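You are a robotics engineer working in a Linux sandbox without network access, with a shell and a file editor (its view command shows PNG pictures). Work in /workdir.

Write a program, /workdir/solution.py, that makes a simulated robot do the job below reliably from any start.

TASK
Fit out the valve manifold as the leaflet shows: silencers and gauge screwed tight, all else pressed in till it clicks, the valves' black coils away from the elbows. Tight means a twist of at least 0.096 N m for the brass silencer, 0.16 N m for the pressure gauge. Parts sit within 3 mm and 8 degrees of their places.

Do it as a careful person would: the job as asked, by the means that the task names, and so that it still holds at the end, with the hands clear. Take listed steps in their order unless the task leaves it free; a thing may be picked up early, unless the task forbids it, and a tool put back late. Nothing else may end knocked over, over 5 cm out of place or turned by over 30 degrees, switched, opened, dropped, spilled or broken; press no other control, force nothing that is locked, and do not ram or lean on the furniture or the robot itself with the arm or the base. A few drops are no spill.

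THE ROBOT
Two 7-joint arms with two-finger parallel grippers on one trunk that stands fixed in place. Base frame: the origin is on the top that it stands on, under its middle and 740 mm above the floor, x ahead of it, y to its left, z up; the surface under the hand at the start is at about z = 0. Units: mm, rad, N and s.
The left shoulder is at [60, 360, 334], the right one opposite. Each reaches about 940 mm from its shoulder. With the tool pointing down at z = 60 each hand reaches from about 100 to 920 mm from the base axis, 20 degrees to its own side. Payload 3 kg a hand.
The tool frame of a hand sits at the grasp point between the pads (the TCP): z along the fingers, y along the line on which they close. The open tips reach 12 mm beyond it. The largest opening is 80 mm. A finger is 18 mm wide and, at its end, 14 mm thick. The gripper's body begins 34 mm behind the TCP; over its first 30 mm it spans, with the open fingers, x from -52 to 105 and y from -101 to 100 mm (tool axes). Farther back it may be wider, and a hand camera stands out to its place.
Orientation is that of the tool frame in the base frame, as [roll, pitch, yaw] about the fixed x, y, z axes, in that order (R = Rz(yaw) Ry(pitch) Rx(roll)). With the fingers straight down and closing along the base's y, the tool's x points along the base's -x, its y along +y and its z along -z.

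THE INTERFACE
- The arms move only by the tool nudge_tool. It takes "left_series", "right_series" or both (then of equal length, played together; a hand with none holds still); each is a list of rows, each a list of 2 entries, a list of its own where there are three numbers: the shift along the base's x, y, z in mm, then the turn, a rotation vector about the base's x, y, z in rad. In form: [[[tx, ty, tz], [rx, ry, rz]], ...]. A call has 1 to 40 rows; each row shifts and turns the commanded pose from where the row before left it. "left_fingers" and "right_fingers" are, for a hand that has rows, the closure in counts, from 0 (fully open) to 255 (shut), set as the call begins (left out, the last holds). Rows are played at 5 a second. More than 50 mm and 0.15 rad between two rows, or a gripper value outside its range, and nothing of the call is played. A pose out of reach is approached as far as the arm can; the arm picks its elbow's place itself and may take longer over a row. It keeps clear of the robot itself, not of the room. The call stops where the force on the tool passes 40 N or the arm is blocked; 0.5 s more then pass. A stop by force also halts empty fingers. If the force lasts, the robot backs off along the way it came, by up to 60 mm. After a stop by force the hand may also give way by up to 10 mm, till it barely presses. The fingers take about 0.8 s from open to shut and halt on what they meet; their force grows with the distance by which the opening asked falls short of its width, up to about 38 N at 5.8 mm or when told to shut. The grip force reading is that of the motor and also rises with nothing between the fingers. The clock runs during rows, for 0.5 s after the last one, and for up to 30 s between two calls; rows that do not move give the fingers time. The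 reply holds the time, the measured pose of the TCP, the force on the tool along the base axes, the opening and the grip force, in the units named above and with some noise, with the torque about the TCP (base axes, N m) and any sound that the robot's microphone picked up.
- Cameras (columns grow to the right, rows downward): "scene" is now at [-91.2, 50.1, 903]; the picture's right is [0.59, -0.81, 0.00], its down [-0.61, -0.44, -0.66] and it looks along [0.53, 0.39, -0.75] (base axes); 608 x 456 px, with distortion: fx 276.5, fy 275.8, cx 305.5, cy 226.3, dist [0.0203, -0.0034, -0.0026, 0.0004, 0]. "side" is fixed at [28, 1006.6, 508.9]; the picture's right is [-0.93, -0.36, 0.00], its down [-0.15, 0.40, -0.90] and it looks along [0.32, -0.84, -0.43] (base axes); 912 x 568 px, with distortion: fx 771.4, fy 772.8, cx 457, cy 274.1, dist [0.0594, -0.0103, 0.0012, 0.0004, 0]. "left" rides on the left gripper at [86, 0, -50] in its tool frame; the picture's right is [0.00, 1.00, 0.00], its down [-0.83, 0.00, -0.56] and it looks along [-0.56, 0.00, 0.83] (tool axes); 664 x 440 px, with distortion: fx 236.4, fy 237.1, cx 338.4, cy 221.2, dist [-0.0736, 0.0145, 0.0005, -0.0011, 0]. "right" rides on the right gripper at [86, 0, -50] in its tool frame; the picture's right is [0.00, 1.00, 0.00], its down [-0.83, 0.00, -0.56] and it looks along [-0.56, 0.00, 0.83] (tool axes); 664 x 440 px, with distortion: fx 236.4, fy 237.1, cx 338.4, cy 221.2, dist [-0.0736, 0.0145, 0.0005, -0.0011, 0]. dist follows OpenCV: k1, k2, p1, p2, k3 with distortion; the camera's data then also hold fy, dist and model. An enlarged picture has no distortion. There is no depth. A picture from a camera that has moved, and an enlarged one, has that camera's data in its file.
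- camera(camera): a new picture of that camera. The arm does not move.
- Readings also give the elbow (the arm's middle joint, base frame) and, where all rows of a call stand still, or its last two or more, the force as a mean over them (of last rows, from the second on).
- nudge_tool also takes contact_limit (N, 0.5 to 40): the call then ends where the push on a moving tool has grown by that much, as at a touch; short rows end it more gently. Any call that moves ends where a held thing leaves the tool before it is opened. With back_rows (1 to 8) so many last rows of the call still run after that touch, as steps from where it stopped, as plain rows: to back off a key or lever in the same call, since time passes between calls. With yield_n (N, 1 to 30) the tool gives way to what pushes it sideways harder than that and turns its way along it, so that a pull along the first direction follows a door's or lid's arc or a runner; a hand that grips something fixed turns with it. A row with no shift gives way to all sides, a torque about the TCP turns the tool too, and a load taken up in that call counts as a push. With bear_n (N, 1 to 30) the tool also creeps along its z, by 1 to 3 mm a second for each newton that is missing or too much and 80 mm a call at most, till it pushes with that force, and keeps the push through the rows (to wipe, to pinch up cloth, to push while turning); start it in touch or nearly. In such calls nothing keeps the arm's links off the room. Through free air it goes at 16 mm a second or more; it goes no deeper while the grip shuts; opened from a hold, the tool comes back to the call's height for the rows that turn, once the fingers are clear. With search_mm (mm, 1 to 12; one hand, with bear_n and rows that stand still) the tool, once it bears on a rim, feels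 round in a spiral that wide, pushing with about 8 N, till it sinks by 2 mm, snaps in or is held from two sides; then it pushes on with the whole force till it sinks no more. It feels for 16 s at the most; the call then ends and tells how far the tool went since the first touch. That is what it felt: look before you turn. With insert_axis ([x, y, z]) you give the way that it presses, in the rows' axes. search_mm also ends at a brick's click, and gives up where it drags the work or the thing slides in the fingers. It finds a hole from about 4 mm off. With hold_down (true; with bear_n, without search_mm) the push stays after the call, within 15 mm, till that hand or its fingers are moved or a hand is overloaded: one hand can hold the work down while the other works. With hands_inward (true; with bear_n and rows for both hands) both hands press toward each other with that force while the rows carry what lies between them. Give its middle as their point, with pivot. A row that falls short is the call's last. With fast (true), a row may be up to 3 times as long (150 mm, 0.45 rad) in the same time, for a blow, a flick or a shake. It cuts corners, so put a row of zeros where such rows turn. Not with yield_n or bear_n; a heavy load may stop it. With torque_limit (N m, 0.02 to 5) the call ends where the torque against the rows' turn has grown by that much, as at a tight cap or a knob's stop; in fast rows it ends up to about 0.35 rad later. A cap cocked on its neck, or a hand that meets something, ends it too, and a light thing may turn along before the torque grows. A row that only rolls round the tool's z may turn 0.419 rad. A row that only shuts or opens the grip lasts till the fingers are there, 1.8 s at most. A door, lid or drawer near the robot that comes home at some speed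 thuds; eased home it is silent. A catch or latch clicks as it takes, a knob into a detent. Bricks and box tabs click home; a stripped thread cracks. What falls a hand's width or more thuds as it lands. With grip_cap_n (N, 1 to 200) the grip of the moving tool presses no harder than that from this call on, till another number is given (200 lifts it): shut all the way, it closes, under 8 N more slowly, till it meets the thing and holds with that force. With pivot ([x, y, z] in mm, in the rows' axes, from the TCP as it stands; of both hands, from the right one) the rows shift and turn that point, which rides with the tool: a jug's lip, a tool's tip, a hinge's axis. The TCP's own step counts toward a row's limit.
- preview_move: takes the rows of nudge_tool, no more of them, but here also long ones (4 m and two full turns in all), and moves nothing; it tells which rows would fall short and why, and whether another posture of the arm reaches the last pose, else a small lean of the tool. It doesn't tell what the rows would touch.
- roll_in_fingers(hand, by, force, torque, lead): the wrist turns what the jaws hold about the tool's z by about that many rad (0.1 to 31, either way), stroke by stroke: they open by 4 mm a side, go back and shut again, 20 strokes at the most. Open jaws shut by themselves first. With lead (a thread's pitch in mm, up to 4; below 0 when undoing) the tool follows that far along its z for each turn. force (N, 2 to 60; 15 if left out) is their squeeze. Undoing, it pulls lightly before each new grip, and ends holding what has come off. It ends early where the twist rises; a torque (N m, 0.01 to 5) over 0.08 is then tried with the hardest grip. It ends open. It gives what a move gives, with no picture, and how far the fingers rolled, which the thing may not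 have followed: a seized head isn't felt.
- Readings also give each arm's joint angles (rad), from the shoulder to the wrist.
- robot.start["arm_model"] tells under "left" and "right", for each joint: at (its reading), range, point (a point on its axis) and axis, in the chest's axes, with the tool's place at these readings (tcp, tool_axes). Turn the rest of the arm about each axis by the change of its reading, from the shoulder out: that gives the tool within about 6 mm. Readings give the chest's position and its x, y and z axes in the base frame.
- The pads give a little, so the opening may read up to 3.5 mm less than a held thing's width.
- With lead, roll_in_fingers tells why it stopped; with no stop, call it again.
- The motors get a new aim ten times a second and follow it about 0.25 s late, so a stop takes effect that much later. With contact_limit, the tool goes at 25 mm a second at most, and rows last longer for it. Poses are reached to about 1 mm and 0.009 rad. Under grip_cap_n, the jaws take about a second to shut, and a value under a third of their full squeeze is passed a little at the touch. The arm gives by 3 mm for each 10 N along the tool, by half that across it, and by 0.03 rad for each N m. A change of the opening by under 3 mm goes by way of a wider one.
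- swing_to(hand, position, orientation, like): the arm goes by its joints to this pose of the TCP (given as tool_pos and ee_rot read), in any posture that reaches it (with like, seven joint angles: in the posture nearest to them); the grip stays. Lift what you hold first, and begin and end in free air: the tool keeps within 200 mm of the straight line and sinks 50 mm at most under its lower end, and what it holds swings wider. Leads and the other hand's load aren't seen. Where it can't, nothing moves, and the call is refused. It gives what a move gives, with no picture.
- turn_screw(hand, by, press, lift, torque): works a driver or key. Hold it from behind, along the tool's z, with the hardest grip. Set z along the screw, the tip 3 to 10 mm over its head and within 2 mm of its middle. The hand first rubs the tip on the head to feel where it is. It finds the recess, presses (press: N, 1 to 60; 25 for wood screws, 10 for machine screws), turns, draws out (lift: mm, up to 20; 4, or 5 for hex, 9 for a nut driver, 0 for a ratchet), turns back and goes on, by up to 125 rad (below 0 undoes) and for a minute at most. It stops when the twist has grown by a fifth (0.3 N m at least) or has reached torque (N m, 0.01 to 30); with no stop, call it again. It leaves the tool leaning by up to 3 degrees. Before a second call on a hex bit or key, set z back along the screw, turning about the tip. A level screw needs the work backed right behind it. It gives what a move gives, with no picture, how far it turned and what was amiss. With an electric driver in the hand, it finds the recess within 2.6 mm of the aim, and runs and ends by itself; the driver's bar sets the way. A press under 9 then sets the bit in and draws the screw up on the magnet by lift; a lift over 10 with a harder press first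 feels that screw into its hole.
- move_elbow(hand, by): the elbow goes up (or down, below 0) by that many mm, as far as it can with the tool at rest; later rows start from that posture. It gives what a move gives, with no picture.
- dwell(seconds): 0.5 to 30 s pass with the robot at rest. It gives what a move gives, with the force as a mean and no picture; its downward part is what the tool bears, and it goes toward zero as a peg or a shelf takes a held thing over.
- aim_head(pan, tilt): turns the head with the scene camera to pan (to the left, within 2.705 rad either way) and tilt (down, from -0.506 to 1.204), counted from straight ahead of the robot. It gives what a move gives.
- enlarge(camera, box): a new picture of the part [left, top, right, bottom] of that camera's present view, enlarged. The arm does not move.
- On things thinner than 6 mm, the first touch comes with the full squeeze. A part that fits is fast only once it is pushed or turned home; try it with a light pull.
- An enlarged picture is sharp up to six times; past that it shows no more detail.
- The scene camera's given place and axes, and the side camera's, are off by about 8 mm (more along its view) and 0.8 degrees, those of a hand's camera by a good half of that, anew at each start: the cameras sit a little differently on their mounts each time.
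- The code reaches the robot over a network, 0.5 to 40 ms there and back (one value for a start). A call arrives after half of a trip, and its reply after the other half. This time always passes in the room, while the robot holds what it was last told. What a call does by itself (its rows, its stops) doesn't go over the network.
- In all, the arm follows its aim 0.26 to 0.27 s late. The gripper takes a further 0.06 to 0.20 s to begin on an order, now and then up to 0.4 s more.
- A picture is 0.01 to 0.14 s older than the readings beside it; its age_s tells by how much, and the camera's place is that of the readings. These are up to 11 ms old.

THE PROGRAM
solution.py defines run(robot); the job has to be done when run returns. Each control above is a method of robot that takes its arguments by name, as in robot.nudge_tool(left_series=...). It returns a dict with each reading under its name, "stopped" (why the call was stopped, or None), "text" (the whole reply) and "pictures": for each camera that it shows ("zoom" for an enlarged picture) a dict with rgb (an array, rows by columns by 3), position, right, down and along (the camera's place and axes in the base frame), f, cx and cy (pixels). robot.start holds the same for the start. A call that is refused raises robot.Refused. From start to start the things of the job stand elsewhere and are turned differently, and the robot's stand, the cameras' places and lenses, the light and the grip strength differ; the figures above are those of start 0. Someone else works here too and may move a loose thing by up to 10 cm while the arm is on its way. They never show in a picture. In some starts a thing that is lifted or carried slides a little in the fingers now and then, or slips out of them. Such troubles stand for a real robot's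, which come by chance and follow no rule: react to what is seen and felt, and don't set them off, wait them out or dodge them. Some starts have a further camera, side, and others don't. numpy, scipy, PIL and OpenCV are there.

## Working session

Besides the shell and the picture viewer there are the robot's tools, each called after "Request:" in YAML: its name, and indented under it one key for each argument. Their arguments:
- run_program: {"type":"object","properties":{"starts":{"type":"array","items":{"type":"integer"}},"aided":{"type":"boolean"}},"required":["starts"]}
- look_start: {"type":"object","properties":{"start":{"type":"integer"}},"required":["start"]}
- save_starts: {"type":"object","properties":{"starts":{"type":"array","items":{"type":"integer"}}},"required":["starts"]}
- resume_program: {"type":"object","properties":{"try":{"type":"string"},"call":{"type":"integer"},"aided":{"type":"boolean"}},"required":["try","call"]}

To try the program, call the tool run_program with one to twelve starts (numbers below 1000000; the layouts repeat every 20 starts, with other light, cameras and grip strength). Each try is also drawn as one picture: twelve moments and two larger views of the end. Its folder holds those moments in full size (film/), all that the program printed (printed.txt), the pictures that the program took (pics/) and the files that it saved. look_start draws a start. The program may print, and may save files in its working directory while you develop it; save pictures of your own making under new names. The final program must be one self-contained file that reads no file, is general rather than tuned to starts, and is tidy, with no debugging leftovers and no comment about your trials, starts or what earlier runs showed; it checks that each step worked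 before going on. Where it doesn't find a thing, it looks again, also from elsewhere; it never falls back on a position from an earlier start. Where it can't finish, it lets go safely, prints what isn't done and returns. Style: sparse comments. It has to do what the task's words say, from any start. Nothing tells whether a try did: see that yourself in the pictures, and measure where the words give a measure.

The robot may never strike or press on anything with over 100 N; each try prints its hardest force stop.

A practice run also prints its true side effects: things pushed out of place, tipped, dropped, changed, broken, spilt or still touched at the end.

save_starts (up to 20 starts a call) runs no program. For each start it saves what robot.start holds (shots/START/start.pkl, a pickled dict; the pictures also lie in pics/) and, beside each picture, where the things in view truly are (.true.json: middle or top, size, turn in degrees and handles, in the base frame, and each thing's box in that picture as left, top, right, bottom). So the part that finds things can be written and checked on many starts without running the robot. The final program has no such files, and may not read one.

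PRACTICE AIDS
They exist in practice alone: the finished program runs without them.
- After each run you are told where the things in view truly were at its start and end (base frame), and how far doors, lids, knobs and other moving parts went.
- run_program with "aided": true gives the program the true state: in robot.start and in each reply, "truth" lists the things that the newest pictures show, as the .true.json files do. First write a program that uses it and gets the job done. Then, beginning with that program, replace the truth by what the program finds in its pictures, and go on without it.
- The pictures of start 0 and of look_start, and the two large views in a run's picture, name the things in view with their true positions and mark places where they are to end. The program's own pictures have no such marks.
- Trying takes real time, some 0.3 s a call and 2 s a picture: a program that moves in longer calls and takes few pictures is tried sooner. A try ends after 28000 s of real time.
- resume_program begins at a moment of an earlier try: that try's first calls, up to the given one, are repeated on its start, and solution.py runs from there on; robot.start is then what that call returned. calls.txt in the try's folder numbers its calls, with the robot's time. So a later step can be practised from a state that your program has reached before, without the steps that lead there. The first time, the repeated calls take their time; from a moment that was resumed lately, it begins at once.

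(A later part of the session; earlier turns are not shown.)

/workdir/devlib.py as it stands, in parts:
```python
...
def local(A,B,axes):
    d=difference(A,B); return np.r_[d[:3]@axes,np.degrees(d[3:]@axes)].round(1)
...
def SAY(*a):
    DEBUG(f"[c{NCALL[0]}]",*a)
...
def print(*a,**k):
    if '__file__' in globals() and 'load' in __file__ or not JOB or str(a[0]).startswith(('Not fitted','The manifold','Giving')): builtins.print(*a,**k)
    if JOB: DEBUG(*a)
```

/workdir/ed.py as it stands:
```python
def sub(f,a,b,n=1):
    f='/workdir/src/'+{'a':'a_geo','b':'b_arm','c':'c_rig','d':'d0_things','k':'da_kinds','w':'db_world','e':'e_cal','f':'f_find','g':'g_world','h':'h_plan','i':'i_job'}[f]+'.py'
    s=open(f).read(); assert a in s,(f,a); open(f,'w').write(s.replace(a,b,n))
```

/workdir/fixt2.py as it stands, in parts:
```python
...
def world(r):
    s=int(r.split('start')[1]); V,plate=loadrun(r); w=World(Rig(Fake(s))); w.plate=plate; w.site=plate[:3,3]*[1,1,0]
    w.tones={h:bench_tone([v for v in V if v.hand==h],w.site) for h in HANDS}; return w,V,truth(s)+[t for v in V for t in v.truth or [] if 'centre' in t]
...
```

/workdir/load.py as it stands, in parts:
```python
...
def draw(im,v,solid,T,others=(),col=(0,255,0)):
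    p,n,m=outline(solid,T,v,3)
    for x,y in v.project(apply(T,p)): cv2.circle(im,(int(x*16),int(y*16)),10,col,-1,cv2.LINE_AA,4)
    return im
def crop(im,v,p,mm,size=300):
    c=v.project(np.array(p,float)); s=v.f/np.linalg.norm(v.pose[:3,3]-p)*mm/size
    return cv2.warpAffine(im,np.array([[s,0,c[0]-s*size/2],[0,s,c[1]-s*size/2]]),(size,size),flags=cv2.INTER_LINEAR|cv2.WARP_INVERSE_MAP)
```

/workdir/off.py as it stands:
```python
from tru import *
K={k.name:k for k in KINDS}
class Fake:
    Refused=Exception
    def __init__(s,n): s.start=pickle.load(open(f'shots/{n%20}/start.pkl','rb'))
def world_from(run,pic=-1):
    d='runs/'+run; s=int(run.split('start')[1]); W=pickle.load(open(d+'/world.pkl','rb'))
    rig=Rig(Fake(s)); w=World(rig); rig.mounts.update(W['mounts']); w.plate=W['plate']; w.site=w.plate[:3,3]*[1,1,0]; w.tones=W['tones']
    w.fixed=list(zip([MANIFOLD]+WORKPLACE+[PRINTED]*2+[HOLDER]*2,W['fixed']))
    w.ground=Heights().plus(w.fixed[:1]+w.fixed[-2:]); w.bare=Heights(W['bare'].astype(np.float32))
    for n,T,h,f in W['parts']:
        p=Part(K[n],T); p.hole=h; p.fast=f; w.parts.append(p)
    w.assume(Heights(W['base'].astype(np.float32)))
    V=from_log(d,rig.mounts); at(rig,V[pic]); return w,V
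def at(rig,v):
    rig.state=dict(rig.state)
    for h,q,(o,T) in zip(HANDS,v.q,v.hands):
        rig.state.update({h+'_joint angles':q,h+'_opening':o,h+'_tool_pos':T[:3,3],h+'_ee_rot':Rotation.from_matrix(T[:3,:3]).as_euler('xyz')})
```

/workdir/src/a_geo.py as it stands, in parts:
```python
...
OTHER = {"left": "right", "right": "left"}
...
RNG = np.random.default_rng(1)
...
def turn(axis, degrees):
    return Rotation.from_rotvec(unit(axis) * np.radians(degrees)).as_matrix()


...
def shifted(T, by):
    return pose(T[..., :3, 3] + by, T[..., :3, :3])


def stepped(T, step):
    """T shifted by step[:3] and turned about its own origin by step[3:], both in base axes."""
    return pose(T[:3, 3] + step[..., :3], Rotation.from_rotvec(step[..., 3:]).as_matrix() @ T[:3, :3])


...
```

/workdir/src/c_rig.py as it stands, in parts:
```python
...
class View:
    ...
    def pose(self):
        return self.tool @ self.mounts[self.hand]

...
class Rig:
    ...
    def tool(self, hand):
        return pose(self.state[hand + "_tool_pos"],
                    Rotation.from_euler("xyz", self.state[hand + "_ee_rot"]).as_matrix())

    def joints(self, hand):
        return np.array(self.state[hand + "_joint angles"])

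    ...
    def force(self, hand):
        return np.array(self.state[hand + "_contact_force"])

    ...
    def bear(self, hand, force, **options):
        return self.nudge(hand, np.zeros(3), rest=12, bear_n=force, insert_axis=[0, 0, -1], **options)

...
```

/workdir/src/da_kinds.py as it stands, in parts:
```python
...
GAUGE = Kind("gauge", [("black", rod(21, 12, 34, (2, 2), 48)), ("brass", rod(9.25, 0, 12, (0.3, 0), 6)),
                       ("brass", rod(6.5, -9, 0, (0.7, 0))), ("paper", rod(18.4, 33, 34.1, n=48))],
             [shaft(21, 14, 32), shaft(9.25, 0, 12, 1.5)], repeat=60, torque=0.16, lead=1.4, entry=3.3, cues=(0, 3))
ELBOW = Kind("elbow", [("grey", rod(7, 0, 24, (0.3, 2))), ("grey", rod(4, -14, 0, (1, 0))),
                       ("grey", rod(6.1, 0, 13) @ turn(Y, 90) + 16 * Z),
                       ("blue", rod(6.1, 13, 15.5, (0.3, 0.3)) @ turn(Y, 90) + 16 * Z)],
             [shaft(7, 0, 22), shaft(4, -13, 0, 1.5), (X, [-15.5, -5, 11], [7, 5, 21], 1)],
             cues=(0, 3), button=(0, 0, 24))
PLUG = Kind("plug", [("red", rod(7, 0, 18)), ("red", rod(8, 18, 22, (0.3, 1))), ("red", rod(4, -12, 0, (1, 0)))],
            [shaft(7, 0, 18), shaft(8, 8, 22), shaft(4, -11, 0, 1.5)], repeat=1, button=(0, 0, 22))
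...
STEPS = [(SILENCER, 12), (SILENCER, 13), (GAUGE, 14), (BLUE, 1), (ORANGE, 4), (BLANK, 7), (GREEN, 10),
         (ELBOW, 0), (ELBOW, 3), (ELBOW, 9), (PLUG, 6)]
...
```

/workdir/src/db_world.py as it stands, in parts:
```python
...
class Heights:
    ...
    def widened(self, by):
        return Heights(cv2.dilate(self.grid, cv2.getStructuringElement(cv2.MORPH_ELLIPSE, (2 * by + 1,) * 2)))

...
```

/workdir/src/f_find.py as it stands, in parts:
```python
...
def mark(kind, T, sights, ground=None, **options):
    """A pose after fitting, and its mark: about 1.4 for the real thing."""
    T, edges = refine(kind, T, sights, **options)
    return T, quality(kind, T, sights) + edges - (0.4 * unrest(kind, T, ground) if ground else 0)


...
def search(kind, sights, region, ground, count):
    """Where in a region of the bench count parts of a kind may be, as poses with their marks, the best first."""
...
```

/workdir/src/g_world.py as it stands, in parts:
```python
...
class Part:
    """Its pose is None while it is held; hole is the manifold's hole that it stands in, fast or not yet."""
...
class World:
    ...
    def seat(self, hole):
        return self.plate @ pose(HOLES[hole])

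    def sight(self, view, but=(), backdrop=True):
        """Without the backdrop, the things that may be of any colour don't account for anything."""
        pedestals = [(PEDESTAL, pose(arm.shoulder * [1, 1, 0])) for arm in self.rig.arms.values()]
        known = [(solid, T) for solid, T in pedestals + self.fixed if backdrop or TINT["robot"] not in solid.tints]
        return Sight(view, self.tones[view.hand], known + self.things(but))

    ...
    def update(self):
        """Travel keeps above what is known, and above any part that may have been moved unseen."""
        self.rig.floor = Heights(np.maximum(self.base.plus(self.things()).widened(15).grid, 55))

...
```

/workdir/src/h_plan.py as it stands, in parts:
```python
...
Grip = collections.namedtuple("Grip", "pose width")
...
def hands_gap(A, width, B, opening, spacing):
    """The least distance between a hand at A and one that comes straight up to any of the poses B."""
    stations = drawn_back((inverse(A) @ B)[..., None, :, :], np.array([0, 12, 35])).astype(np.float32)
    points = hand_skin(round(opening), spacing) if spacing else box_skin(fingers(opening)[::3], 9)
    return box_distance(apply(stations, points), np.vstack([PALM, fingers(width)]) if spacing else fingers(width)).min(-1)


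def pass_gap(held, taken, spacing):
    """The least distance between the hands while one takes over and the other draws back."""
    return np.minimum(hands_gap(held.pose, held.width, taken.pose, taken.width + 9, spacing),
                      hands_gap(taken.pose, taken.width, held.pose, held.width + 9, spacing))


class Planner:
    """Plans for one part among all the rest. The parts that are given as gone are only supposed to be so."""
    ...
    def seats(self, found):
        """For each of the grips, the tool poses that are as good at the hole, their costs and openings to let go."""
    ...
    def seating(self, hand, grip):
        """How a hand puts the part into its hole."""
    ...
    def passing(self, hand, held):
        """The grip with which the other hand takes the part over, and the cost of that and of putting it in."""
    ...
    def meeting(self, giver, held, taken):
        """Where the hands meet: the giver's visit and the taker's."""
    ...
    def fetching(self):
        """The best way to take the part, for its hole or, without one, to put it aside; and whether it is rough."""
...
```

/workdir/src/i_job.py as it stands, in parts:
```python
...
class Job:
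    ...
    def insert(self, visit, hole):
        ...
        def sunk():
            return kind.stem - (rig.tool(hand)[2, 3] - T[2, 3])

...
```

```bash
cd /workdir && sed -n 228,275p runs/028_start43/debug.txt | sed 's/the force on the tool changed by as much as was asked/LIMIT/' | cut -c1-230; sed -n 705,724p runs/028_start43/calls.txt | tr '\n' ';'; python3 - <<'E'
from off import *
w,V=world_from('028_start43')
cv2.imwrite('/tmp/a.png',np.vstack([np.hstack([bgr(V[i]) for i in (171,172)]),np.hstack([bgr(V[i]) for i in (173,174)])]))
E
```

```text
2754 #157 [c656] held plug [ 310.7 -109.2   83.1] t0.8 y-120 1.44 14.70
2754 #157 [c656] onward inf inf
2755 #157 [c656] put 1.94 [ 309.9  -108.96   31.52]
2778 #158 [c662]  glance 1.22 1.46 [ 1.8  0.1  3.3 -0.4 -0.3 -0. ]
2788 #160    held 1.20 1.34 [ 0.3  0.4  0.9 -0.   0.1  0. ] [ 0.6  0.7  4.  -0.  -1.2 -0. ]
2788 #160 [c666] held plug [ 309.7 -110.8   79.8] t1.3 y-0 1.34 14.40
2789 #160 [c666] put 1.93 [ 312.05 -109.86   35.49]
2801 #160       call 670 swing_to right [312.6, -109.5, 102.6] [-0.5, -0.2, 0.0] [0.02, -0.03, -0.03] 0.00 {'heard': 'thud'}
2801 #160 plug: the part has slipped out of the fingers
2801 #160 [c670] TROUBLE the part has slipped out of the fingers 
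2802 #160       call 671 nudge_tool right [312.2, -110.3, 102.1] [0.9, 0.3, -0.2] [0.0, -0.01, 0.06] 0.00 {'stopped': 'stopped in row 1 (right hand): the held thing left the tool; the commanded pose is now the measured one', 'stop
2821 #166  hints plug [(([ 274., -133.,   17.]), (1.44))]
2840 #168  seen plug [ 274.4 -132.8   17. ] t178.9 y179 1.54 2
2937 #168 [c688] pick plug [ 274.4 -132.8   17. ] t178.9 y179 left 6.13 14 27.00 1.05 False False
2958 #169 [c692]  hover 1.43 [-0.1 -0.2 -0.  -0.  -0.   0. ]
2978 #171    held 1.35 1.30 [ 0.2 -0.   0.1 -0.2  0.  -0. ] [ 0.3 -0.1 -0.  -0.9 -0.1 -0.1]
2978 #171 [c702] held plug [ 274.6 -132.4   83. ] t179.0 y179 1.35 13.40
2979 #171 [c702] onward inf 5.82
2985 #171 [c702] pass 7.35 16 [ 0.   0.  19.5] [-0. -0. -1.]
3024 #173    held 1.35 1.35 [ 0.  -0.1 -0.   0.2 -0.1  0. ] [ 0.  -0.1  0.   0.4 -0.   0.1]
3024 #173 [c713] held plug [400.2 -60.2 220.2] t89.7 y1 1.35 13.40
3042 #173 [c716]  taken 17.70 [0.2 0.8 0.6]
3051 #173       call 718 nudge_tool left [397.1, -39.7, 222.0] [-1.7, 0.4, -0.9] [0.01, 0.0, 0.0] 23.10 {'stopped': 'stopped in row 6 (right hand): the force on the tool passed its limit at 47 N (the readings are from after the st
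3056 #175    held 0.32 0.78 [ 0.6  0.5 -1.2  0.2  0.  -0. ] [-5.2  0.3  1.9  0.8 -0.2  5.3]
3056 #175 [c720] held plug [397.5 -41.6 217.6] t89.7 y2 0.78 31.70
3061 #175 plug: no free way for the arm
3061 #175 [c720] TROUBLE no free way for the arm 
3068 #175       call 721 nudge_tool right [397.2, -57.8, 223.1] [-0.4, -0.6, 0.6] [0.02, -0.02, -0.02] 14.90 {'stops so far': '1, the hardest at 47 N'}
3076 #175       call 722 swing_to left [544.5, 377.6, 379.6] [-0.3, -0.3, 0.6] [-0.01, 0.03, 0.02] 23.10 {'stops so far': '1, the hardest at 47 N'}
3079 #175       call 723 swing_to left [513.7, -17.5, 388.5] [0.8, 0.3, -0.4] [0.03, 0.02, 0.01] 23.10 {'stops so far': '1, the hardest at 47 N'}
3083 #177    held 0.98 1.13 [ 0.9 -0.   0.8 -0.5 -0.1  0. ] [ 6.2 -0.  -2.9  0.8 28.8  3.3]
3083 #177 [c725] held plug [397.4 -43.6 221.2] t118.5 y-55 1.13 14.90
3084 #177 [c725] onward inf inf
3084 #177 [c725] put 1.77 [ 316.33 -115.34   28.48]
3091 #177       call 726 swing_to left [306.5, 249.9, 1069.9] [0.8, 0.3, 0.3] [-0.02, 0.01, 0.01] 23.10 {'stops so far': '1, the hardest at 47 N'}
3099 #177       call 727 swing_to right [330.6, -28.3, 217.2] [-0.2, -0.1, 0.1] [-0.04, -0.03, -0.01] 14.90 {'stops so far': '1, the hardest at 47 N'}
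3101 #177       call 728 swing_to right [269.3, -11.3, 221.9] [-0.2, -0.4, -0.7] [0.03, -0.03, -0.01] 14.90 {'stops so far': '1, the hardest at 47 N'}
3103 #177       call 729 swing_to right [219.9, -4.8, 230.9] [-0.5, -0.7, 0.4] [-0.03, 0.0, -0.03] 14.90 {'stops so far': '1, the hardest at 47 N'}
3105 #177       call 730 swing_to right [186.0, -6.1, 240.9] [0.5, -0.8, 0.0] [-0.01, 0.01, 0.0] 14.90 {'stops so far': '1, the hardest at 47 N'}
3106 #177       call 731 swing_to right [254.8, -56.0, 158.9] [-0.5, 0.5, -0.1] [-0.01, 0.03, 0.02] 14.90 {'stops so far': '1, the hardest at 47 N'}
3108 #177       call 732 swing_to right [316.5, -115.5, 95.2] [-0.1, 0.1, -0.4] [0.01, -0.01, 0.0] 14.90 {'stops so far': '1, the hardest at 47 N'}
3110 #178 [c733]  glance 1.30 1.44 [-0.   0.1 -0.4  0.  -0.  -0. ]
3112 #178       call 734 nudge_tool right [315.9, -116.2, 63.1] [-0.1, -0.1, 0.0] [0.01, -0.01, 0.0] 14.90 {'stops so far': '1, the hardest at 47 N'}
3116 #178       call 735 nudge_tool right [316.9, -115.8, 30.0] [-0.3, 0.5, 0.2] [0.01, -0.01, -0.03] 14.90 {'stopped': "stopped in row 14 (right hand): LIMIT; the commanded pose now lies on the row's line, as far along as ", 'sto
3116 #178       call 736 nudge_tool right [316.9, -115.8, 30.0] [0.3, 0.1, 0.5] [0.0, 0.01, -0.01] 14.90 {'stops so far': '1, the hardest at 47 N'}
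3117 #178       call 737 nudge_tool right [316.9, -115.8, 29.9] [1.0, -0.2, -0.4] [-0.03, 0.0, 0.0] 25.60 {'stops so far': '1, the hardest at 47 N'}
3119 #178       call 738 nudge_tool right [316.2, -116.7, 63.3] [-0.9, 0.0, -0.7] [0.05, 0.01, -0.01] 25.60 {'stops so far': '1, the hardest at 47 N'}
3120 #178       call 739 nudge_tool right [316.7, -115.8, 84.9] [0.1, 0.6, 1.1] [-0.03, 0.0, 0.02] 25.60 {'stops so far': '1, the hardest at 47 N'}
705 1637.8 s swing_to;706 1639.8 s swing_to;707 1640.8 s nudge_tool;708 1644.0 s swing_to;709 1645.4 s swing_to;710 1646.8 s swing_to;711 1648.1 s swing_to;712 1648.1 s enlarge;713 1648.3 s enlarge;714 1650.6 s nudge_tool;715 1653.2 s nudge_tool;716 1658.7 s nudge_tool;717 1664.2 s nudge_tool;718 1665.8 s nudge_tool;719 1665.9 s enlarge;720 1666.2 s enlarge;721 1672.7 s nudge_tool;722 1677.9 s swing_to;723 1681.0 s swing_to;724 1681.0 s enlarge;
```

View /tmp/a.png

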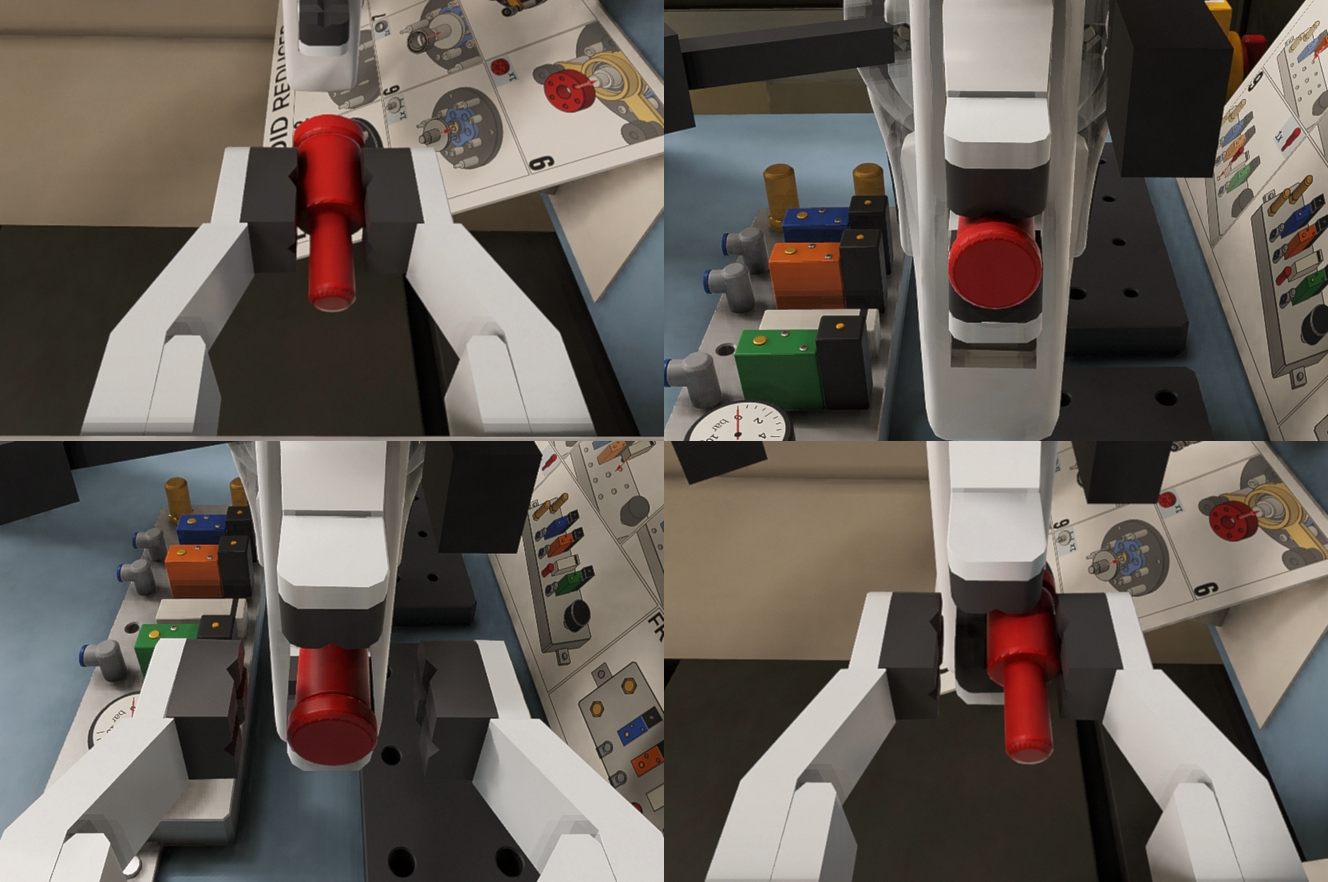

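```bash
cd /workdir && python3 - <<'E'
from ed import sub
sub('h','''    return np.minimum(hands_gap(held.pose, held.width, taken.pose, taken.width + 9, spacing),
                      hands_gap(taken.pose, taken.width, held.pose, held.width + 9, spacing))
''','''    return np.min([hands_gap(a.pose, a.width, b.pose, b.width + wider, spacing)
                   for a, b, wider in ((held, taken, 9), (held, taken, 0), (taken, held, 9))], 0)
''')
E
cat > story.py <<'E'
import sys,re
for r in sys.argv[1:]:
    out=[]
    for l in open(f'runs/{r}/debug.txt'):
        m=re.match(r'(\d+) #(\d+) \[c(\d+)\] +(\w+) ?(.*)',l)
        if not m: continue
        k,rest=m[4],m[5]
        if k=='pick':
            p=rest.split(); t=re.search(r' t([\d.]+)',rest)[1]; n=p[-7:]
            out.append(f"\n c{m[3]} {p[0][:4]} t{float(t):.0f} {n[0][0]}{float(n[1]):.0f} w{float(n[2]):.0f}"+' ROUGH'*(n[5]=='True')+' ASIDE'*(n[6]=='True'))
        elif k=='hover' and float(rest.split()[0])<0.9: out.append('hover'+rest.split()[0])
        elif k=='onward': out.append('('+'/'.join(f'{float(x):.0f}' for x in rest.split())+')')
        elif k in('put','pass','fasten'): out.append(k)
        elif k=='lowered': out.append(f'in{float(rest.split()[0]):.1f}')
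        elif k=='searched': out.append(f's{float(rest.split()[0]):.1f}')
        elif k=='pressed': out.append('click' if 'True' in rest else 'p')
        elif k=='judged':
            q=re.search(r'y-?\d+ (?:ERR.* y-?\d+ )?(-?[\d.]+) (-?[\d.]+) (\[.*\]) (\w+)',rest)
            if 'True' in q[3] or float(q[1])<0.7 or q[4]=='False': out.append(f"J[{rest.split()[0][:3]} m{q[1]} h{q[2]}{' F' if 'True' in q[3] else ''}{'' if q[4]=='True' else ' loose'}]")
        elif k=='TROUBLE': out.append('!'+rest.strip()[:38]+'!')
    txt=' '.join(out); print('==',r); 
    for l in txt.split('\n'):
        if re.search(r'put|!|J\[|hover|fasten|pass',l): print(l)
E
python3 story.py 028_start4{0,1,3,4,5,6,7} | grep -v "no room for" | cut -c1-260
```

```text
== 028_start40
 c147 blue t1 l12 w18 ASIDE put 
 c215 gaug t1 r0 w42 hover-0.73 
 c241 gaug t56 r6 w42 (5/inf) (5/inf) in3.5 p J[gau m1.56 h5.33 F loose] J[gau m1.14 h5.11 F loose] fasten 
 c461 elbo t92 r14 w26 ROUGH put 
 c492 elbo t90 l8 w8 (inf/5) pass (2/inf) in5.0 click 
 c542 elbo t0 l19 w22 ROUGH put 
 c574 elbo t92 l7 w8 (inf/3) pass (0/inf) in4.5 click 
== 028_start41
 c143 sile t0 r0 w18 (0/inf) !stopped (right hand): the held thing l! 
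 c238 sile t89 r22 w26 ROUGH put 
 c268 sile t89 l17 w18 (inf/inf) put 
 c301 sile t91 l6 w18 (inf/6) pass (0/inf) in4.5 p 
 c414 oran t1 l16 w26 ROUGH put !no free way for the arm! put put 
 c496 elbo t0 r11 w14 ASIDE put put 
 c538 blan t90 r13 w18 (inf/inf) put put 
 c577 blan t92 l9 w56 (inf/7) pass (1/inf) in3.4 s7.3 click 
 c661 elbo t0 r2 w14 !no free way for the arm! !no free way for the arm! put 
== 028_start43
 c234 oran t88 r14 w56 (inf/inf) put 
 c265 oran t90 l9 w56 (inf/6) pass (1/inf) in2.6 s8.2 click 
 c414 elbo t0 r1 w14 (inf/inf) put 
 c443 elbo t0 r1 w14 (inf/inf) put 
 c472 elbo t1 r1 w14 (inf/inf) put 
 c530 elbo t87 l6 w8 (inf/3) pass (0/inf) in1.3 s9.3 click 
 c583 plug t1 r2 w16 (inf/inf) put 
 c612 plug t1 r2 w16 (inf/inf) put 
 c642 plug t0 r2 w16 (inf/inf) put put !the part has slipped out of the finger! 
 c688 plug t179 l6 w14 (inf/6) pass !no free way for the arm! (inf/inf) put 
 c745 plug t87 l10 w14 (inf/inf) put 
 c778 plug t86 l24 w16 (inf/inf) put 
 c810 plug t87 l30 w14 (inf/inf) put 
 c840 plug t88 l35 w14 (inf/inf) put 
 c872 plug t88 l10 w14 (inf/7) pass (2/inf) in4.9 click
== 028_start44
 c152 sile t92 r20 w42 ROUGH put put 
 c192 sile t90 l7 w21 (inf/4) pass (0/inf) in4.1 p 
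 c335 blan t1 l15 w18 (inf/inf) put !no free way for the arm! put 
 c528 plug t1 r2 w16 (inf/inf) put 
 c560 plug t1 r2 w16 (inf/inf) put 
 c590 plug t2 r2 w16 (inf/inf) put 
 c620 plug t2 r2 w16 (inf/inf) put 
 c651 plug t1 r3 w16 (inf/inf) put 
 c682 plug t1 r3 w16 (inf/inf) put 
 c712 plug t2 r2 w16 (inf/inf) put 
== 028_start45
 c179 gaug t91 l5 w42 (inf/3) pass !no free way for the arm! (inf/3) pass (0/inf) in3.6 p 
 c336 gree t1 l15 w60 ROUGH put !stopped (left hand): the held thing le! 
 c376 gree t90 l6 w56 (inf/3) pass (0/inf) in3.5 s12.1 
 c425 elbo t0 r4 w14 (1/inf) in2.1 s13.6 click J[elb m1.11 h0.26 F] J[elb m1.31 h0.05 F] 
 c489 elbo t92 l17 w26 ROUGH put 
 c520 elbo t91 l7 w8 (inf/4) pass (1/inf) in5.0 click 
 c570 elbo t91 l8 w8 (inf/3) pass (0/inf) in4.6 click 
 c621 plug t1 r2 w16 (inf/inf) put 
 c651 plug t1 r3 w16 (inf/inf) put 
 c682 plug t0 r3 w16 (inf/inf) put 
 c712 plug t0 r3 w16 (inf/inf) put 
 c742 plug t1 r3 w16 (inf/inf) put 
== 028_start46
 c209 blue t2 r3 w18 (1/inf) !stopped (right hand): the held thing l! 
 c248 blue t96 l9 w46 (inf/4) pass (0/inf) in1.5 s9.3 p p J[blu m1.29 h0.39 loose] fasten click 
 c307 oran t1 r2 w56 hover0.44 
 c320 oran t90 l6 w56 (inf/4) pass (0/inf) in1.2 s12.1 click 
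 c429 elbo t0 r2 w14 (1/inf) (1/inf) in1.8 s13.5 click J[elb m1.03 h0.50 F] J[elb m1.23 h-0.30 F] 
 c475 elbo t3 r3 w14 !the part has slipped out of the finger! 
 c555 elbo t1 r14 w24 ROUGH put 
 c614 plug t2 r2 w16 (inf/inf) put 
 c646 plug t0 r2 w16 (inf/inf) put 
 c675 plug t1 r2 w16 (inf/inf) put 
 c705 plug t0 r2 w16 (inf/inf) put 
 c734 plug t0 r2 w16 (inf/inf) put 
 c764 plug t1 r2 w16 (inf/inf) put 
== 028_start47
 c238 oran t1 r1 w56 (0/inf) in3.8 s8.6 click J[ora m1.25 h2.22 F] 
 c411 plug t86 r13 w16 (inf/inf) put 
 c441 plug t86 l18 w16 (inf/inf) put 
 c472 plug t86 l10 w14 (inf/inf) put 
 c501 plug t86 l30 w16 (inf/inf) put 
 c530 plug t89 l10 w14 (inf/inf) put 
 c559 plug t88 l41 w14 (inf/inf) put 
 c589 plug t87 l10 w14 (inf/inf) put 
 c618 plug t87 l10 w14 (inf/inf) put 
 c647 plug t86 l10 w14 (inf/8) pass (2/inf) in2.0 s14.6
```

```bash
cd /workdir && grep -A9 "c528\] pick" runs/028_start44/debug.txt | cut -c1-150; cat > /tmp/v1.py <<'E'
import sys; sys.path.insert(0,'/workdir')
from off import *
_wf=world_from
w,V=world_from('028_start44'); w.known=w.base
p=[p for p in w.parts if p.kind is PLUG][0]; p.hole=None; p.fast=False; p.pose=pose([332,-50,12]); w.update()
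P=Planner(w,p,6); v,r=P.fetching(); print(v.cost,v.hand,v.opening,v.grip,r)
print('seat',P.seating(v.hand,v.grip).cost)
p.pose=None; P=Planner(w,p,6); print('held',P.seating(v.hand,v.grip).cost)
for k in range(12):
    e=RNG.normal(0,[.4,.4,.4,.015,.015,.015]); g=Grip(stepped(v.grip.pose,e),v.grip.width); print(e[:3],np.degrees(e[3:]),P.seats([g])[1][0],P.seating(v.hand,g).cost)
E
python3 /tmp/v1.py 2>&1 | cut -c1-250
```

```text
2509 #133 [c528] pick plug [331.8 -49.3  16.6] t1.0 y-3 right 1.93 16 29.00 1.04 False False
2524 #134 [c532]  hover 1.08 [-0.5 -0.1 -0.1  0.   0.  -0. ]
2544 #136    held 1.26 1.26 [ 0.   0.2 -0.5 -0.1 -0.2  0. ] [ 0.4  0.4 -0.9 -0.5 -3.3 -0.1]
2544 #136 [c542] held plug [330.5 -49.6  84.2] t0.9 y-3 1.26 15.00
2545 #136 [c542] onward inf inf
2546 #136 [c542] put 0.68 [259.92 -90.61  30.64]
2568 #137 [c549]  glance 1.41 1.14 [-0.2 -0.   0.4 -0.   0.  -0. ]
2576 #137       call 551 nudge_tool right [259.7, -90.9, 30.5] [-0.2, 1.2, 0.1] [-0.01, -0.01, 0.02] 15.00 {'stopped': "stopped in row 14 (right hand)
2593 #139  seen plug [260.  -90.4  16.4] t1.4 y-119 1.55 2
2615 #139 [c560] pick plug [260.  -90.4  16.4] t1.4 y-119 right 2.48 16 29.00 1.42 False False
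1.8793400072587625 right 29.0 Grip(pose=array([[-0.87,  0.5 ,  0.  , -0.  ],
       [ 0.5 ,  0.87, -0.  ,  0.  ],
       [-0.  ,  0.  , -1.  , 19.5 ],
       [ 0.  ,  0.  ,  0.  ,  1.  ]]), width=np.int64(16)) False
seat 1.54296017494067
held 1.54296017494067
[0.14 0.33 0.13] [-1.12  0.78  0.38] [inf inf inf inf inf inf inf inf inf inf inf inf] inf
[-0.21  0.23  0.15] [0.25 0.02 0.47] [ inf  inf  inf 1.51  inf  inf  inf  inf  inf 1.51  inf  inf] 1.5531187753990272
[-0.29 -0.07 -0.19] [ 0.51  0.03 -0.25] [inf inf inf inf inf inf inf inf inf inf inf inf] inf
[-0.31 -0.1   0.  ] [-0.24  1.11  0.87] [inf inf inf inf inf inf inf inf inf inf inf inf] inf
[-1.08 -0.76 -0.07] [-0.36  0.18  0.19] [inf inf inf inf inf inf inf inf inf inf inf inf] inf
[ 0.85 -0.44 -0.15] [1.76 0.56 0.57] [inf inf inf inf inf inf inf inf inf inf inf inf] inf
[-0.21 -0.66  0.07] [ 0.09 -1.05 -0.59] [inf inf inf inf inf inf inf inf inf inf inf inf] inf
[-0.03 -0.38 -0.04] [ 0.08  0.03 -0.44] [inf inf inf 1.5 inf inf inf inf inf 1.5 inf inf] 1.5464631931695456
[0.24 0.36 0.13] [-0.7   0.63 -0.43] [inf inf inf inf inf inf inf inf inf inf inf inf] inf
[ 0.35 -0.43  0.37] [-0.02 -1.07 -0.27] [ inf  inf  inf 1.54  inf  inf  inf  inf  inf 1.54  inf  inf] 1.5858945004725722
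[ 0.02  0.11 -0.39] [-0.95  0.17 -0.4 ] [inf inf inf inf inf inf inf inf inf inf inf inf] inf
[ 0.09  0.3  -0.66] [ 0.22  1.05 -0.26] [inf inf inf inf inf inf inf inf inf inf inf inf] inf
```

```bash
cd /workdir && grep -A32 "c425\] pick" runs/028_start45/debug.txt | grep -v "call\|   held" | cut -c1-150;echo; grep -A32 "c429\] pick" runs/028_start46/debug.txt | grep -v "call\|   held"| cut -c1-150; echo;  grep -A8 "c215\] pick" runs/028_start40/debug.txt | cut -c1-150; grep -A16 "c241\] pick" runs/028_start40/debug.txt | cut -c1-150
```

```text
2281 #122 [c425] pick elbow [309.9 225.6  19.1] t0.5 y28 right 3.89 14 22.00 0.51 False False
2295 #123 [c429]  hover 1.14 [ 0.2  0.2  0.   0.   0.  -0.2]
2316 #125 [c439] held elbow [311.  226.3  86.7] t0.7 y28 1.04 12.80
2316 #125 [c439] onward 0.51 inf
2316 #125 [c439] insert right 0.51 18.50 0.22 [ 3.8   0.13 26.61]
2330 #126 [c444]  glance 1.38 0.95 [-0.8 -0.   0.4  0.   0.1 -0. ]
2335 #126 [c447]  lowered 2.11 [ 0.2 -0.1 -0.5]
2351 #126 [c448]  searched 13.61 [-0.5 -0.8  1.1] [ 1.9 -1.   0.4  0.6  0.1 -0.7]
2355 #126 [c449]  pressed [-1.2 -0.3 19.1] -1.71 True
2363 #127 [c454]  judged elbow [212.8 212.6  31.3] t0.0 y7 1.11 0.26 [False  True] True
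2372 #129 [c458]  judged elbow [212.9 212.6  31.1] t0.0 y8 1.31 0.05 [False  True] True
2382 #131  seen elbow [213.1 212.3  31.4] t1.9 y7 1.53 2
2391 #131 [c462] pick elbow [213.1 212.3  31.4] t1.9 y7 right 2.48 14 22.00 1.87 False False
2400 #132 [c465]  hover 1.51 [ 0.4 -0.2 -0.1  0.   0.  -0.2]
2421 #134 [c475] held elbow [212.7 211.7  86. ] t1.5 y7 1.57 13.10
2421 #134 [c475] onward 0.52 inf
2421 #134 [c475] insert right 0.52 18.50 0.31 [ 0.33 -0.05 24.8 ]
2434 #135 [c480]  glance 1.40 1.40 [-0.   0.   0.1  0.   0.1 -0.1]
2441 #135 [c483]  lowered 4.70 [-0.8 -0.3 -1.2]
2446 #135 [c484]  pressed [-0.5 -1.2 17.7] -0.30 True
2453 #136 [c489]  judged elbow [212.8 213.   31.2] t0.0 y0 1.43 0.19 [False False] True
2467 #136 [c489] pick elbow [314.5  28.5   6.7] t91.7 y166 left 16.88 26.00 39.00 10.00 True False
2487 #137 [c495]  hover 1.68 [ 0.1  0.1  0.1 -0.  -0.  -0. ]
2510 #139 [c505] held elbow [315.5  28.9  75.2] t91.5 y163 1.41 21.10

2096 #121 [c429] pick elbow [476.8 105.   25.2] t0.4 y-0 right 2.27 14 27.00 0.41 False False
2111 #122 [c432]  hover 1.62 [ 0.1  0.1  0.1 -0.   0.   0.1]
2136 #124 [c443] held elbow [476.9 103.6  86.2] t0.5 y-0 1.14 13.00
2136 #124 [c443] onward 0.51 inf
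2136 #124 [c443] insert right 0.51 18.50 0.08 [-0.5   0.12 26.83]
2153 #125 [c449]  glance 0.97 1.31 [ 0.2  0.  -0.1  0.1  0.2  0. ]
2165 #127 [c453] held elbow [262.5 263.4  86.2] t0.6 y-0 1.07 13.00
2166 #127 [c453] onward 0.53 inf
2166 #127 [c453] insert right 0.53 18.50 0.63 [-0.34  0.04 26.78]
2175 #128 [c457]  glance 0.96 0.92 [-0.   0.   0.1  0.   0.1 -0. ]
2181 #128 [c460]  lowered 1.78 [-0.4  0.2  0.1]
2197 #128 [c461]  searched 13.48 [-0.9  1.8  0.4] [ 1.3 -1.7  0.5  0.5 -0.2  0.1]
2203 #128 [c462]  pressed [-2.1 -0.1 17.7] -4.38 True
2211 #129 [c467]  judged elbow [262.9 262.7  31.5] t0.0 y7 1.03 0.50 [False  True] True
2220 #131 [c471]  judged elbow [262.9 262.7  30.7] t0.0 y7 1.23 -0.30 [False  True] True
2229 #133  seen elbow [263.  262.4  30.8] t3.0 y4 1.39 2
2239 #133 [c475] pick elbow [263.  262.4  30.8] t3.0 y4 right 2.62 14 22.00 2.98 False False
2248 #134 [c478]  hover 1.25 [ 0.3  0.2  0.1 -0.   0.   0.1]
2257 #134 elbow: the part has slipped out of the fingers
2257 #134 [c484] TROUBLE the part has slipped out of the fingers 
2277 #140  hints elbow [(([262., 262.,  32.]), (1.18))]
2288 #142  seen elbow [263.  262.   31.5] t1.4 y5 1.49 2
2292 #142 [c499] pick elbow [263.  262.   31.5] t1.4 y5 right 2.47 14 22.00 1.43 False False
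2303 #143 [c502]  hover 1.22 [ 0.1 -0.2  0.1  0.  -0.   0.4]
2324 #145 [c512] held elbow [263.4 261.9  86.4] t1.4 y5 1.18 13.00

1340 #77 [c215] pick gauge [403.   47.1  21.3] t0.7 y10 right 0.25 42 55.00 0.68 False False
1365 #78 [c223]  hover -0.73 [ 0.6 -0.4  0.1  0.   0.   0. ]
1377 #80  seen gauge [421.9  44.8  19.7] t89.8 y-116 -0.60 2
1398 #87  hints gauge [(([331.,  50.,  17.]), (1.71))]
1410 #89  seen gauge [331.7  50.6  16.6] t56.4 y10 1.64 2
1449 #89 [c241] pick gauge [331.7  50.6  16.6] t56.4 y10 right 6.14 42 55.00 41.43 False False
1473 #90 [c245]  hover 1.63 [-0.4 -0.1 -0.1 -0.   0.1  0.1]
1497 #92    held 0.12 1.62 [-0.  -0.3  0.6 -0.1 -0.2  0.1] [-10.4   0.4  11.3  -2.1   0.6  -3.6]
1497 #92 [c255] held gauge [332.6  51.1  67.7] t57.0 y17 1.62 39.90
1449 #89 [c241] pick gauge [331.7  50.6  16.6] t56.4 y10 right 6.14 42 55.00 41.43 False False
1473 #90 [c245]  hover 1.63 [-0.4 -0.1 -0.1 -0.   0.1  0.1]
1497 #92    held 0.12 1.62 [-0.  -0.3  0.6 -0.1 -0.2  0.1] [-10.4   0.4  11.3  -2.1   0.6  -3.6]
1497 #92 [c255] held gauge [332.6  51.1  67.7] t57.0 y17 1.62 39.90
1498 #92 [c255] onward 4.84 inf
1498 #92 [c255] insert right 4.84 51.00 15.64 [-0.25 14.75 34.42]
1523 #93 [c263]  glance 1.27 1.62 [ 0.3 -0.1 -0.2 -0.1 -0.1  0. ]
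1535 #95    held 1.40 1.37 [  0.   -0.3   0.1  -5.1  -0.6 -19.3] [ -0.   -0.3   0.1  -4.6  -0.8 -18.7]
1535 #95 [c267] held gauge [299.6 196.9  88.6] t0.3 y-63 1.40 39.90
1535 #95 [c267] onward 4.82 inf
1535 #95 [c267] insert right 4.82 51.00 15.33 [-0.12 14.57 34.61]
1546 #96 [c271]  glance 1.29 1.30 [-0.2  0.1  0.2 -0.2 -0.   0.1]
1553 #96       call 274 nudge_tool right [300.2, 211.7, 66.1] [1.0, -0.2, 0.5] [0.04, 0.08, 0.02] 39.90 {'stopped': "stopped in row 6 (right hand): th
1553 #96 [c274]  lowered 3.51 [ 1.  -0.2  0.5]
1559 #96 [c275]  pressed [ 1.1 -0.9  4.9] 5.49 False
1566 #97 [c280]  judged gauge [299.9 196.9  43.9] t0.0 y-0 1.56 5.33 [ True False] False
1577 #99 [c284]  judged gauge [299.9 196.9  43.7] t0.0 y-20 1.14 5.11 [ True False] False
```

```bash
cd /workdir && grep -B1 "c439\] held" runs/028_start45/debug.txt | cut -c1-150;  grep -B1 "c4[45]3\] held" runs/028_start46/debug.txt | cut -c1-150; cat > /tmp/v1.py <<'E'
import sys; sys.path.insert(0,'/workdir')
from off import *
rows=[]
for run,idx,c,yaw in (('028_start45',(123,124),[311,226.3,86.7],28),('028_start46',(125,126),[262.5,263.4,86.2],0)):
    w,V=world_from(run); w.parts=[p for p in w.parts if p.kind is not ELBOW and p.kind is not PLUG]
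    R=turn(Z,yaw); T=pose(np.array(c)-R@ELBOW.middle-R[:,0]*1.25,R)
    S=[w.sight(V[i],backdrop=False) for i in idx]
    for a in range(-16,17,4):
        U,m=mark(ELBOW,T@pose(R=turn(Z,a)),S,stiffness=(0.7,0.7,0.7,1,1,0.7)); U2,m2=mark(ELBOW,T@pose(R=turn(Z,a)),S,stiffness=(0.7,0.7,0.7,1,1,0.1))
        print(a,local(T,U,np.eye(3)),round(m,2),local(T,U2,np.eye(3)),round(m2,2))
    rows.append(np.hstack([crop(draw(bgr(V[i]),V[i],ELBOW,T),V[i],c,70,420) for i in idx]))
cv2.imwrite('/tmp/a.png',np.hstack(rows))
E
python3 /tmp/v1.py 2>&1 | cut -c1-250
```

```text
2316 #125    held 1.04 1.04 [ 1.  -0.2 -0.3 -0.2 -0.   0.2] [ 1.  -0.2 -0.3 -0.4 -0.1  0.6]
2316 #125 [c439] held elbow [311.  226.3  86.7] t0.7 y28 1.04 12.80
2136 #124    held 1.14 1.11 [-0.3  0.2  0.  -0.2  0.1  0. ] [-0.2  0.2 -0.6 -0.9 -1.   1. ]
2136 #124 [c443] held elbow [476.9 103.6  86.2] t0.5 y-0 1.14 13.00
--
2165 #127    held 1.07 1.06 [ 0.4  0.1 -0.  -0.   0.6 -0. ] [ 0.5  0.1  0.  -0.1  0.8 -0.1]
2165 #127 [c453] held elbow [262.5 263.4  86.2] t0.6 y-0 1.07 13.00
-16 [  0.1  -0.    0.   -0.1  -0.2 -15.9] 0.97 [ 0.1 -0.1  0.1  0.1 -0.2 -3.5] 1.08
-12 [  0.1  -0.    0.1   0.   -0.2 -11.8] 1.0 [ 0.1 -0.1  0.1  0.  -0.2 -3.1] 1.1
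-8 [ 0.1 -0.1  0.1  0.2 -0.1 -7.5] 1.0 [ 0.1 -0.1  0.1 -0.  -0.2 -2.5] 1.08
-4 [ 0.1 -0.1  0.1  0.1 -0.2 -3.5] 1.09 [ 0.1 -0.   0.  -0.1 -0.2 -2.1] 1.07
0 [ 0.1  0.   0.  -0.3 -0.3 -0.3] 1.08 [ 0.1 -0.   0.1 -0.2 -0.2 -1.8] 1.08
4 [ 0.1  0.1  0.1 -0.5 -0.3  3.3] 1.02 [ 0.1 -0.   0.1 -0.2 -0.2 -1.5] 1.08
8 [ 0.1  0.   0.1 -0.2 -0.2  7.9] 0.98 [ 0.1  0.   0.1 -0.3 -0.3 -0.6] 1.08
12 [ 0.1 -0.   0.  -0.2 -0.2 12. ] 0.99 [ 0.1  0.   0.  -0.3 -0.2 -0.4] 1.08
16 [ 0.1 -0.   0.  -0.2 -0.1 16. ] 0.96 [ 0.1 -0.   0.1 -0.3 -0.2  8.2] 0.97
-16 [ -0.   -0.1  -0.    0.2   0.3 -15.9] 0.89 [  0.   -0.   -0.    0.1   0.2 -13.5] 0.92
-12 [ -0.1  -0.1   0.    0.2   0.2 -11.7] 0.9 [-0.  -0.   0.   0.2  0.6 -0.1] 1.09
-8 [-0.1 -0.2  0.1  0.7  0.3 -6.8] 0.89 [-0.  -0.   0.   0.1  0.6 -0. ] 1.09
-4 [-0.1 -0.2  0.1  0.7  0.4 -2.5] 1.12 [-0.   0.   0.   0.1  0.5  0.1] 1.1
0 [-0.  -0.   0.   0.1  0.5  0.1] 1.11 [-0.   0.   0.   0.1  0.6  0.2] 1.12
4 [ 0.2  0.2 -0.2 -0.5  0.5  2.6] 1.24 [-0.  -0.   0.   0.1  0.5  0.2] 1.12
8 [ 0.4  0.5 -0.4 -0.8  0.4  6.7] 1.09 [-0.   0.   0.   0.   0.5  0.4] 1.12
12 [ 0.2  0.1 -0.2 -0.2  0.3 11.5] 0.96 [-0.   0.   0.   0.1  0.5  0.3] 1.12
16 [ 0.1  0.1 -0.1  0.   0.3 15.8] 0.92 [ 0.1  0.  -0.1  0.1  0.2 10.9] 0.99
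```

View /tmp/a.png

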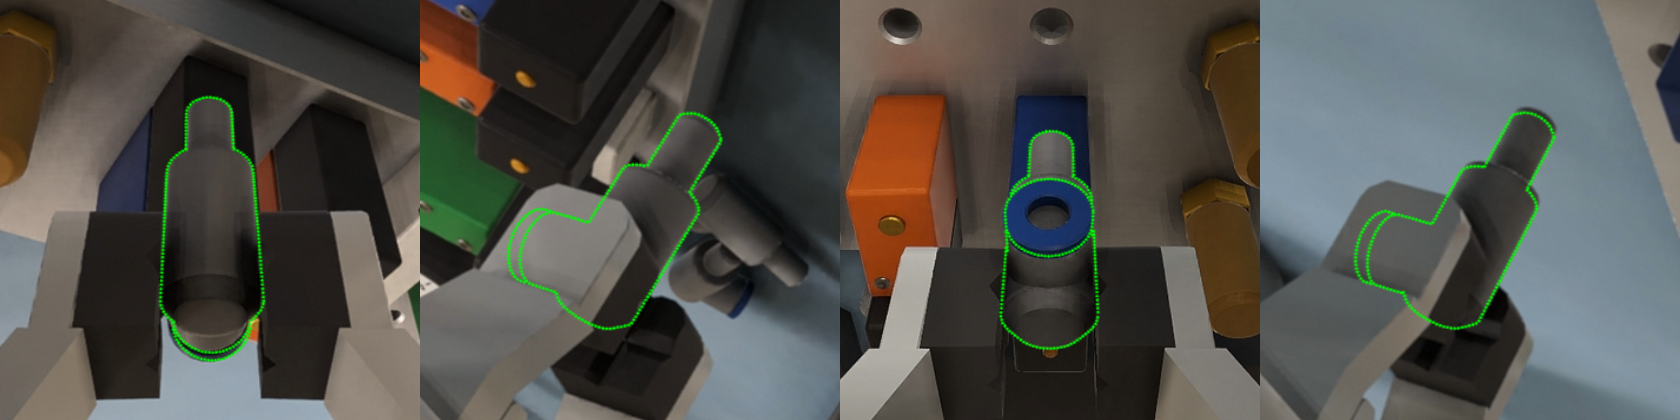

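```bash
cd /workdir && python3 - <<'E'
from ed import sub
sub('i','''        if sunk() < min(kind.entry - 1, 4):
            rig.bear(hand, 8, search_mm=4)
            SAY(" searched", sunk(), rig.force(hand), local(T, rig.tool(hand), np.eye(3)))  # DEV
''','''        for feeling in ({"yield_n": 1}, {"search_mm": 4}):
            if sunk() < min(kind.entry - 1, 4):
                rig.bear(hand, 8, **feeling)
                SAY(" searched", sunk(), rig.force(hand), local(T, rig.tool(hand), np.eye(3)), feeling)  # DEV
''')
sub('c','''            except Refusal:
                SAY("refused", self.joints(hand), q, retries)  # DEV''','''            except Refusal:
                SAY("refused", hand, self.joints(hand), q, retries, self.joints(OTHER[hand]), __import__("sys").exc_info()[1])  # DEV''')
sub('h','''        held = part.pose is None
        self.margin = 0.5 if held else 3
        self.maps = {by: self.heights.widened(by - (held and by == 2)) for by in (2, 3, 5, 9)}
''','''        self.reserve = int(part.pose is not None)
        self.margin = 0.5 + 2.5 * self.reserve
        self.maps = {by: self.heights.widened(by if by > 2 else 1 + self.reserve) for by in (2, 3, 5, 9)}
''')
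sub('h','''        costs, openings = self.openings(self.world.seat(self.hole) @ poses.reshape(-1, 4, 4), widths, ((9, 0), (4.5, 0.5)))
''','''        seat = shifted(self.world.seat(self.hole), (0.8 - 2 * self.reserve) * Z)
        costs, openings = self.openings(seat @ poses.reshape(-1, 4, 4), widths, ((9, 0), (4.5, 0.5)))
''')
sub('h','''        gaps = np.zeros(len(options))
''','''        gaps, least = np.zeros(len(options)), 1.6 + 1.4 * self.reserve
''')
sub('h','if free > 2.2), key=first)','if free > least), key=first)')
sub('h','pass_gap(held, grip, 20) > 2.2 and pass_gap(held, grip, 4) > 2.2:','pass_gap(held, grip, 20) > least and pass_gap(held, grip, 4) > least:')
E
sed -n '/c661\] pick/,/c689\] put/p' runs/028_start41/debug.txt | cut -c1-150 | awk '!/refused/ || (++n<4)'; grep -n refus runs/028_start4*/calls.txt | head -3
cat > robust.py <<'E'
from off import *
def stances(kind):
    out={'up':pose(kind.stem*Z)}
    if kind.repeat==360 and kind is not ELBOW: out['side']=pose(9*Z,turn(X,90)); out['top']=pose(kind.high[2]*Z,turn(X,180))
    elif kind is ELBOW: out['side']=pose(7*Z,turn(X,90)); R=turn(Y,69)@turn(Z,0); out['lean']=pose(-(kind.hull@R.T)[:,2].min()*Z,R)
    else:
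        R=turn(X,87 if kind is PLUG else 90); out['side']=pose(-(kind.hull@R.T)[:,2].min()*Z,R); out['top']=pose(kind.high[2]*Z,turn(X,180))
        if kind is GAUGE: R=turn(X,56); out['lean']=pose(-(kind.hull@R.T)[:,2].min()*Z,R)
    return out
run=sys.argv[1]; w,V=world_from(run); w.known=w.base; spot=w.site+[60,-250,0]
for k in map(int,sys.argv[2].split(',')):
    kind,hole=STEPS[k]; line=kind.name[:6].ljust(7)
    for name,S in stances(kind).items():
        w.parts=[]
        for kk,hh in STEPS[:k]:
            q=Part(kk,w.seat(hh)); q.hole=hh; q.fast=True; w.parts.append(q)
        p=Part(kind,pose(spot,turn(Z,RNG.uniform(0,360)))@S); w.parts.append(p); w.update(); t0=time.time()
        P=Planner(w,p,hole); v,rough=P.fetching(); line+=f" | {name} {v.cost:.1f} {time.time()-t0:.0f}s"
        if not v.hand or rough: line+=' rough'; continue
        a=P.seating(v.hand,v.grip).cost; b=P.passing(v.hand,v.grip); line+=f" {v.hand[0]}w{v.grip.width:.0f} ({a:.1f}/{b.cost:.1f})"
        p.pose=None; P=Planner(w,p,hole); ok=[]
        for _ in range(8):
            noisy=lambda g:Grip(stepped(g.pose,RNG.normal(0,[.5,.5,.5,.015,.015,.015])),g.width)
            g=noisy(v.grip); s=P.seating(v.hand,g).cost
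            if s<=6: ok.append('s'); continue
            b=P.passing(v.hand,g)
            if s<=min(b.cost,11): ok.append('s')
            elif b.cost>11: ok.append('X')
            elif not P.meeting(v.hand,g,b.grip)[0].hand: ok.append('M')
            else: ok.append('p' if P.seating(b.hand,noisy(b.grip)).cost<11 else 'Y')
        line+=' '+''.join(ok)
    print(line,flush=True)
E
(python3 robust.py 028_start44 10,1,4,6 > o1.txt 2>&1 & python3 robust.py 028_start44 8,2,5,9 > o2.txt 2>&1; wait); cat o1.txt o2.txt
```

```text
3028 #177 [c661] pick elbow [316.2 323.8  18.5] t0.3 y91 right 2.28 14 27.00 0.27 False False
3043 #178 [c665]  hover 1.51 [ 0.   0.3  0.  -0.   0.  -0. ]
3057 #178 [c672] refused [-0.05 -0.17  0.46  1.51 -0.12  1.39 -0.98] [-0.49  0.11  0.9   2.07 -0.25  1.48 -1.95] 2
3059 #178 [c673] refused [-0.21 -0.03  0.62  1.79 -0.19  1.43 -1.47] [-0.49  0.11  0.9   2.07 -0.25  1.48 -1.95] 1
3060 #178 [c674] refused [-0.2   0.03  0.61  1.93 -0.22  1.45 -1.72] [-0.49  0.11  0.9   2.07 -0.25  1.48 -1.95] 0
3074 #178 elbow: no free way for the arm
3074 #178 [c677] TROUBLE no free way for the arm 
3100 #178 elbow: no free way for the arm
3100 #178 [c679] TROUBLE no free way for the arm 
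3144 #180    held 1.33 1.38 [-0.4  0.   0.2  1.1 -0.2  1.7] [-0.2 -0.2  0.1  1.8  0.1  4.2]
3144 #180 [c689] held elbow [337.6  -1.  148. ] t1.3 y29 1.33 12.60
3146 #180 [c689] put 2.32 [ 310.13 -116.04   41.35]
Still running in the background as job /tmp/bash_jobs.1000/ffb2b9f9626e (pid 13479).
```

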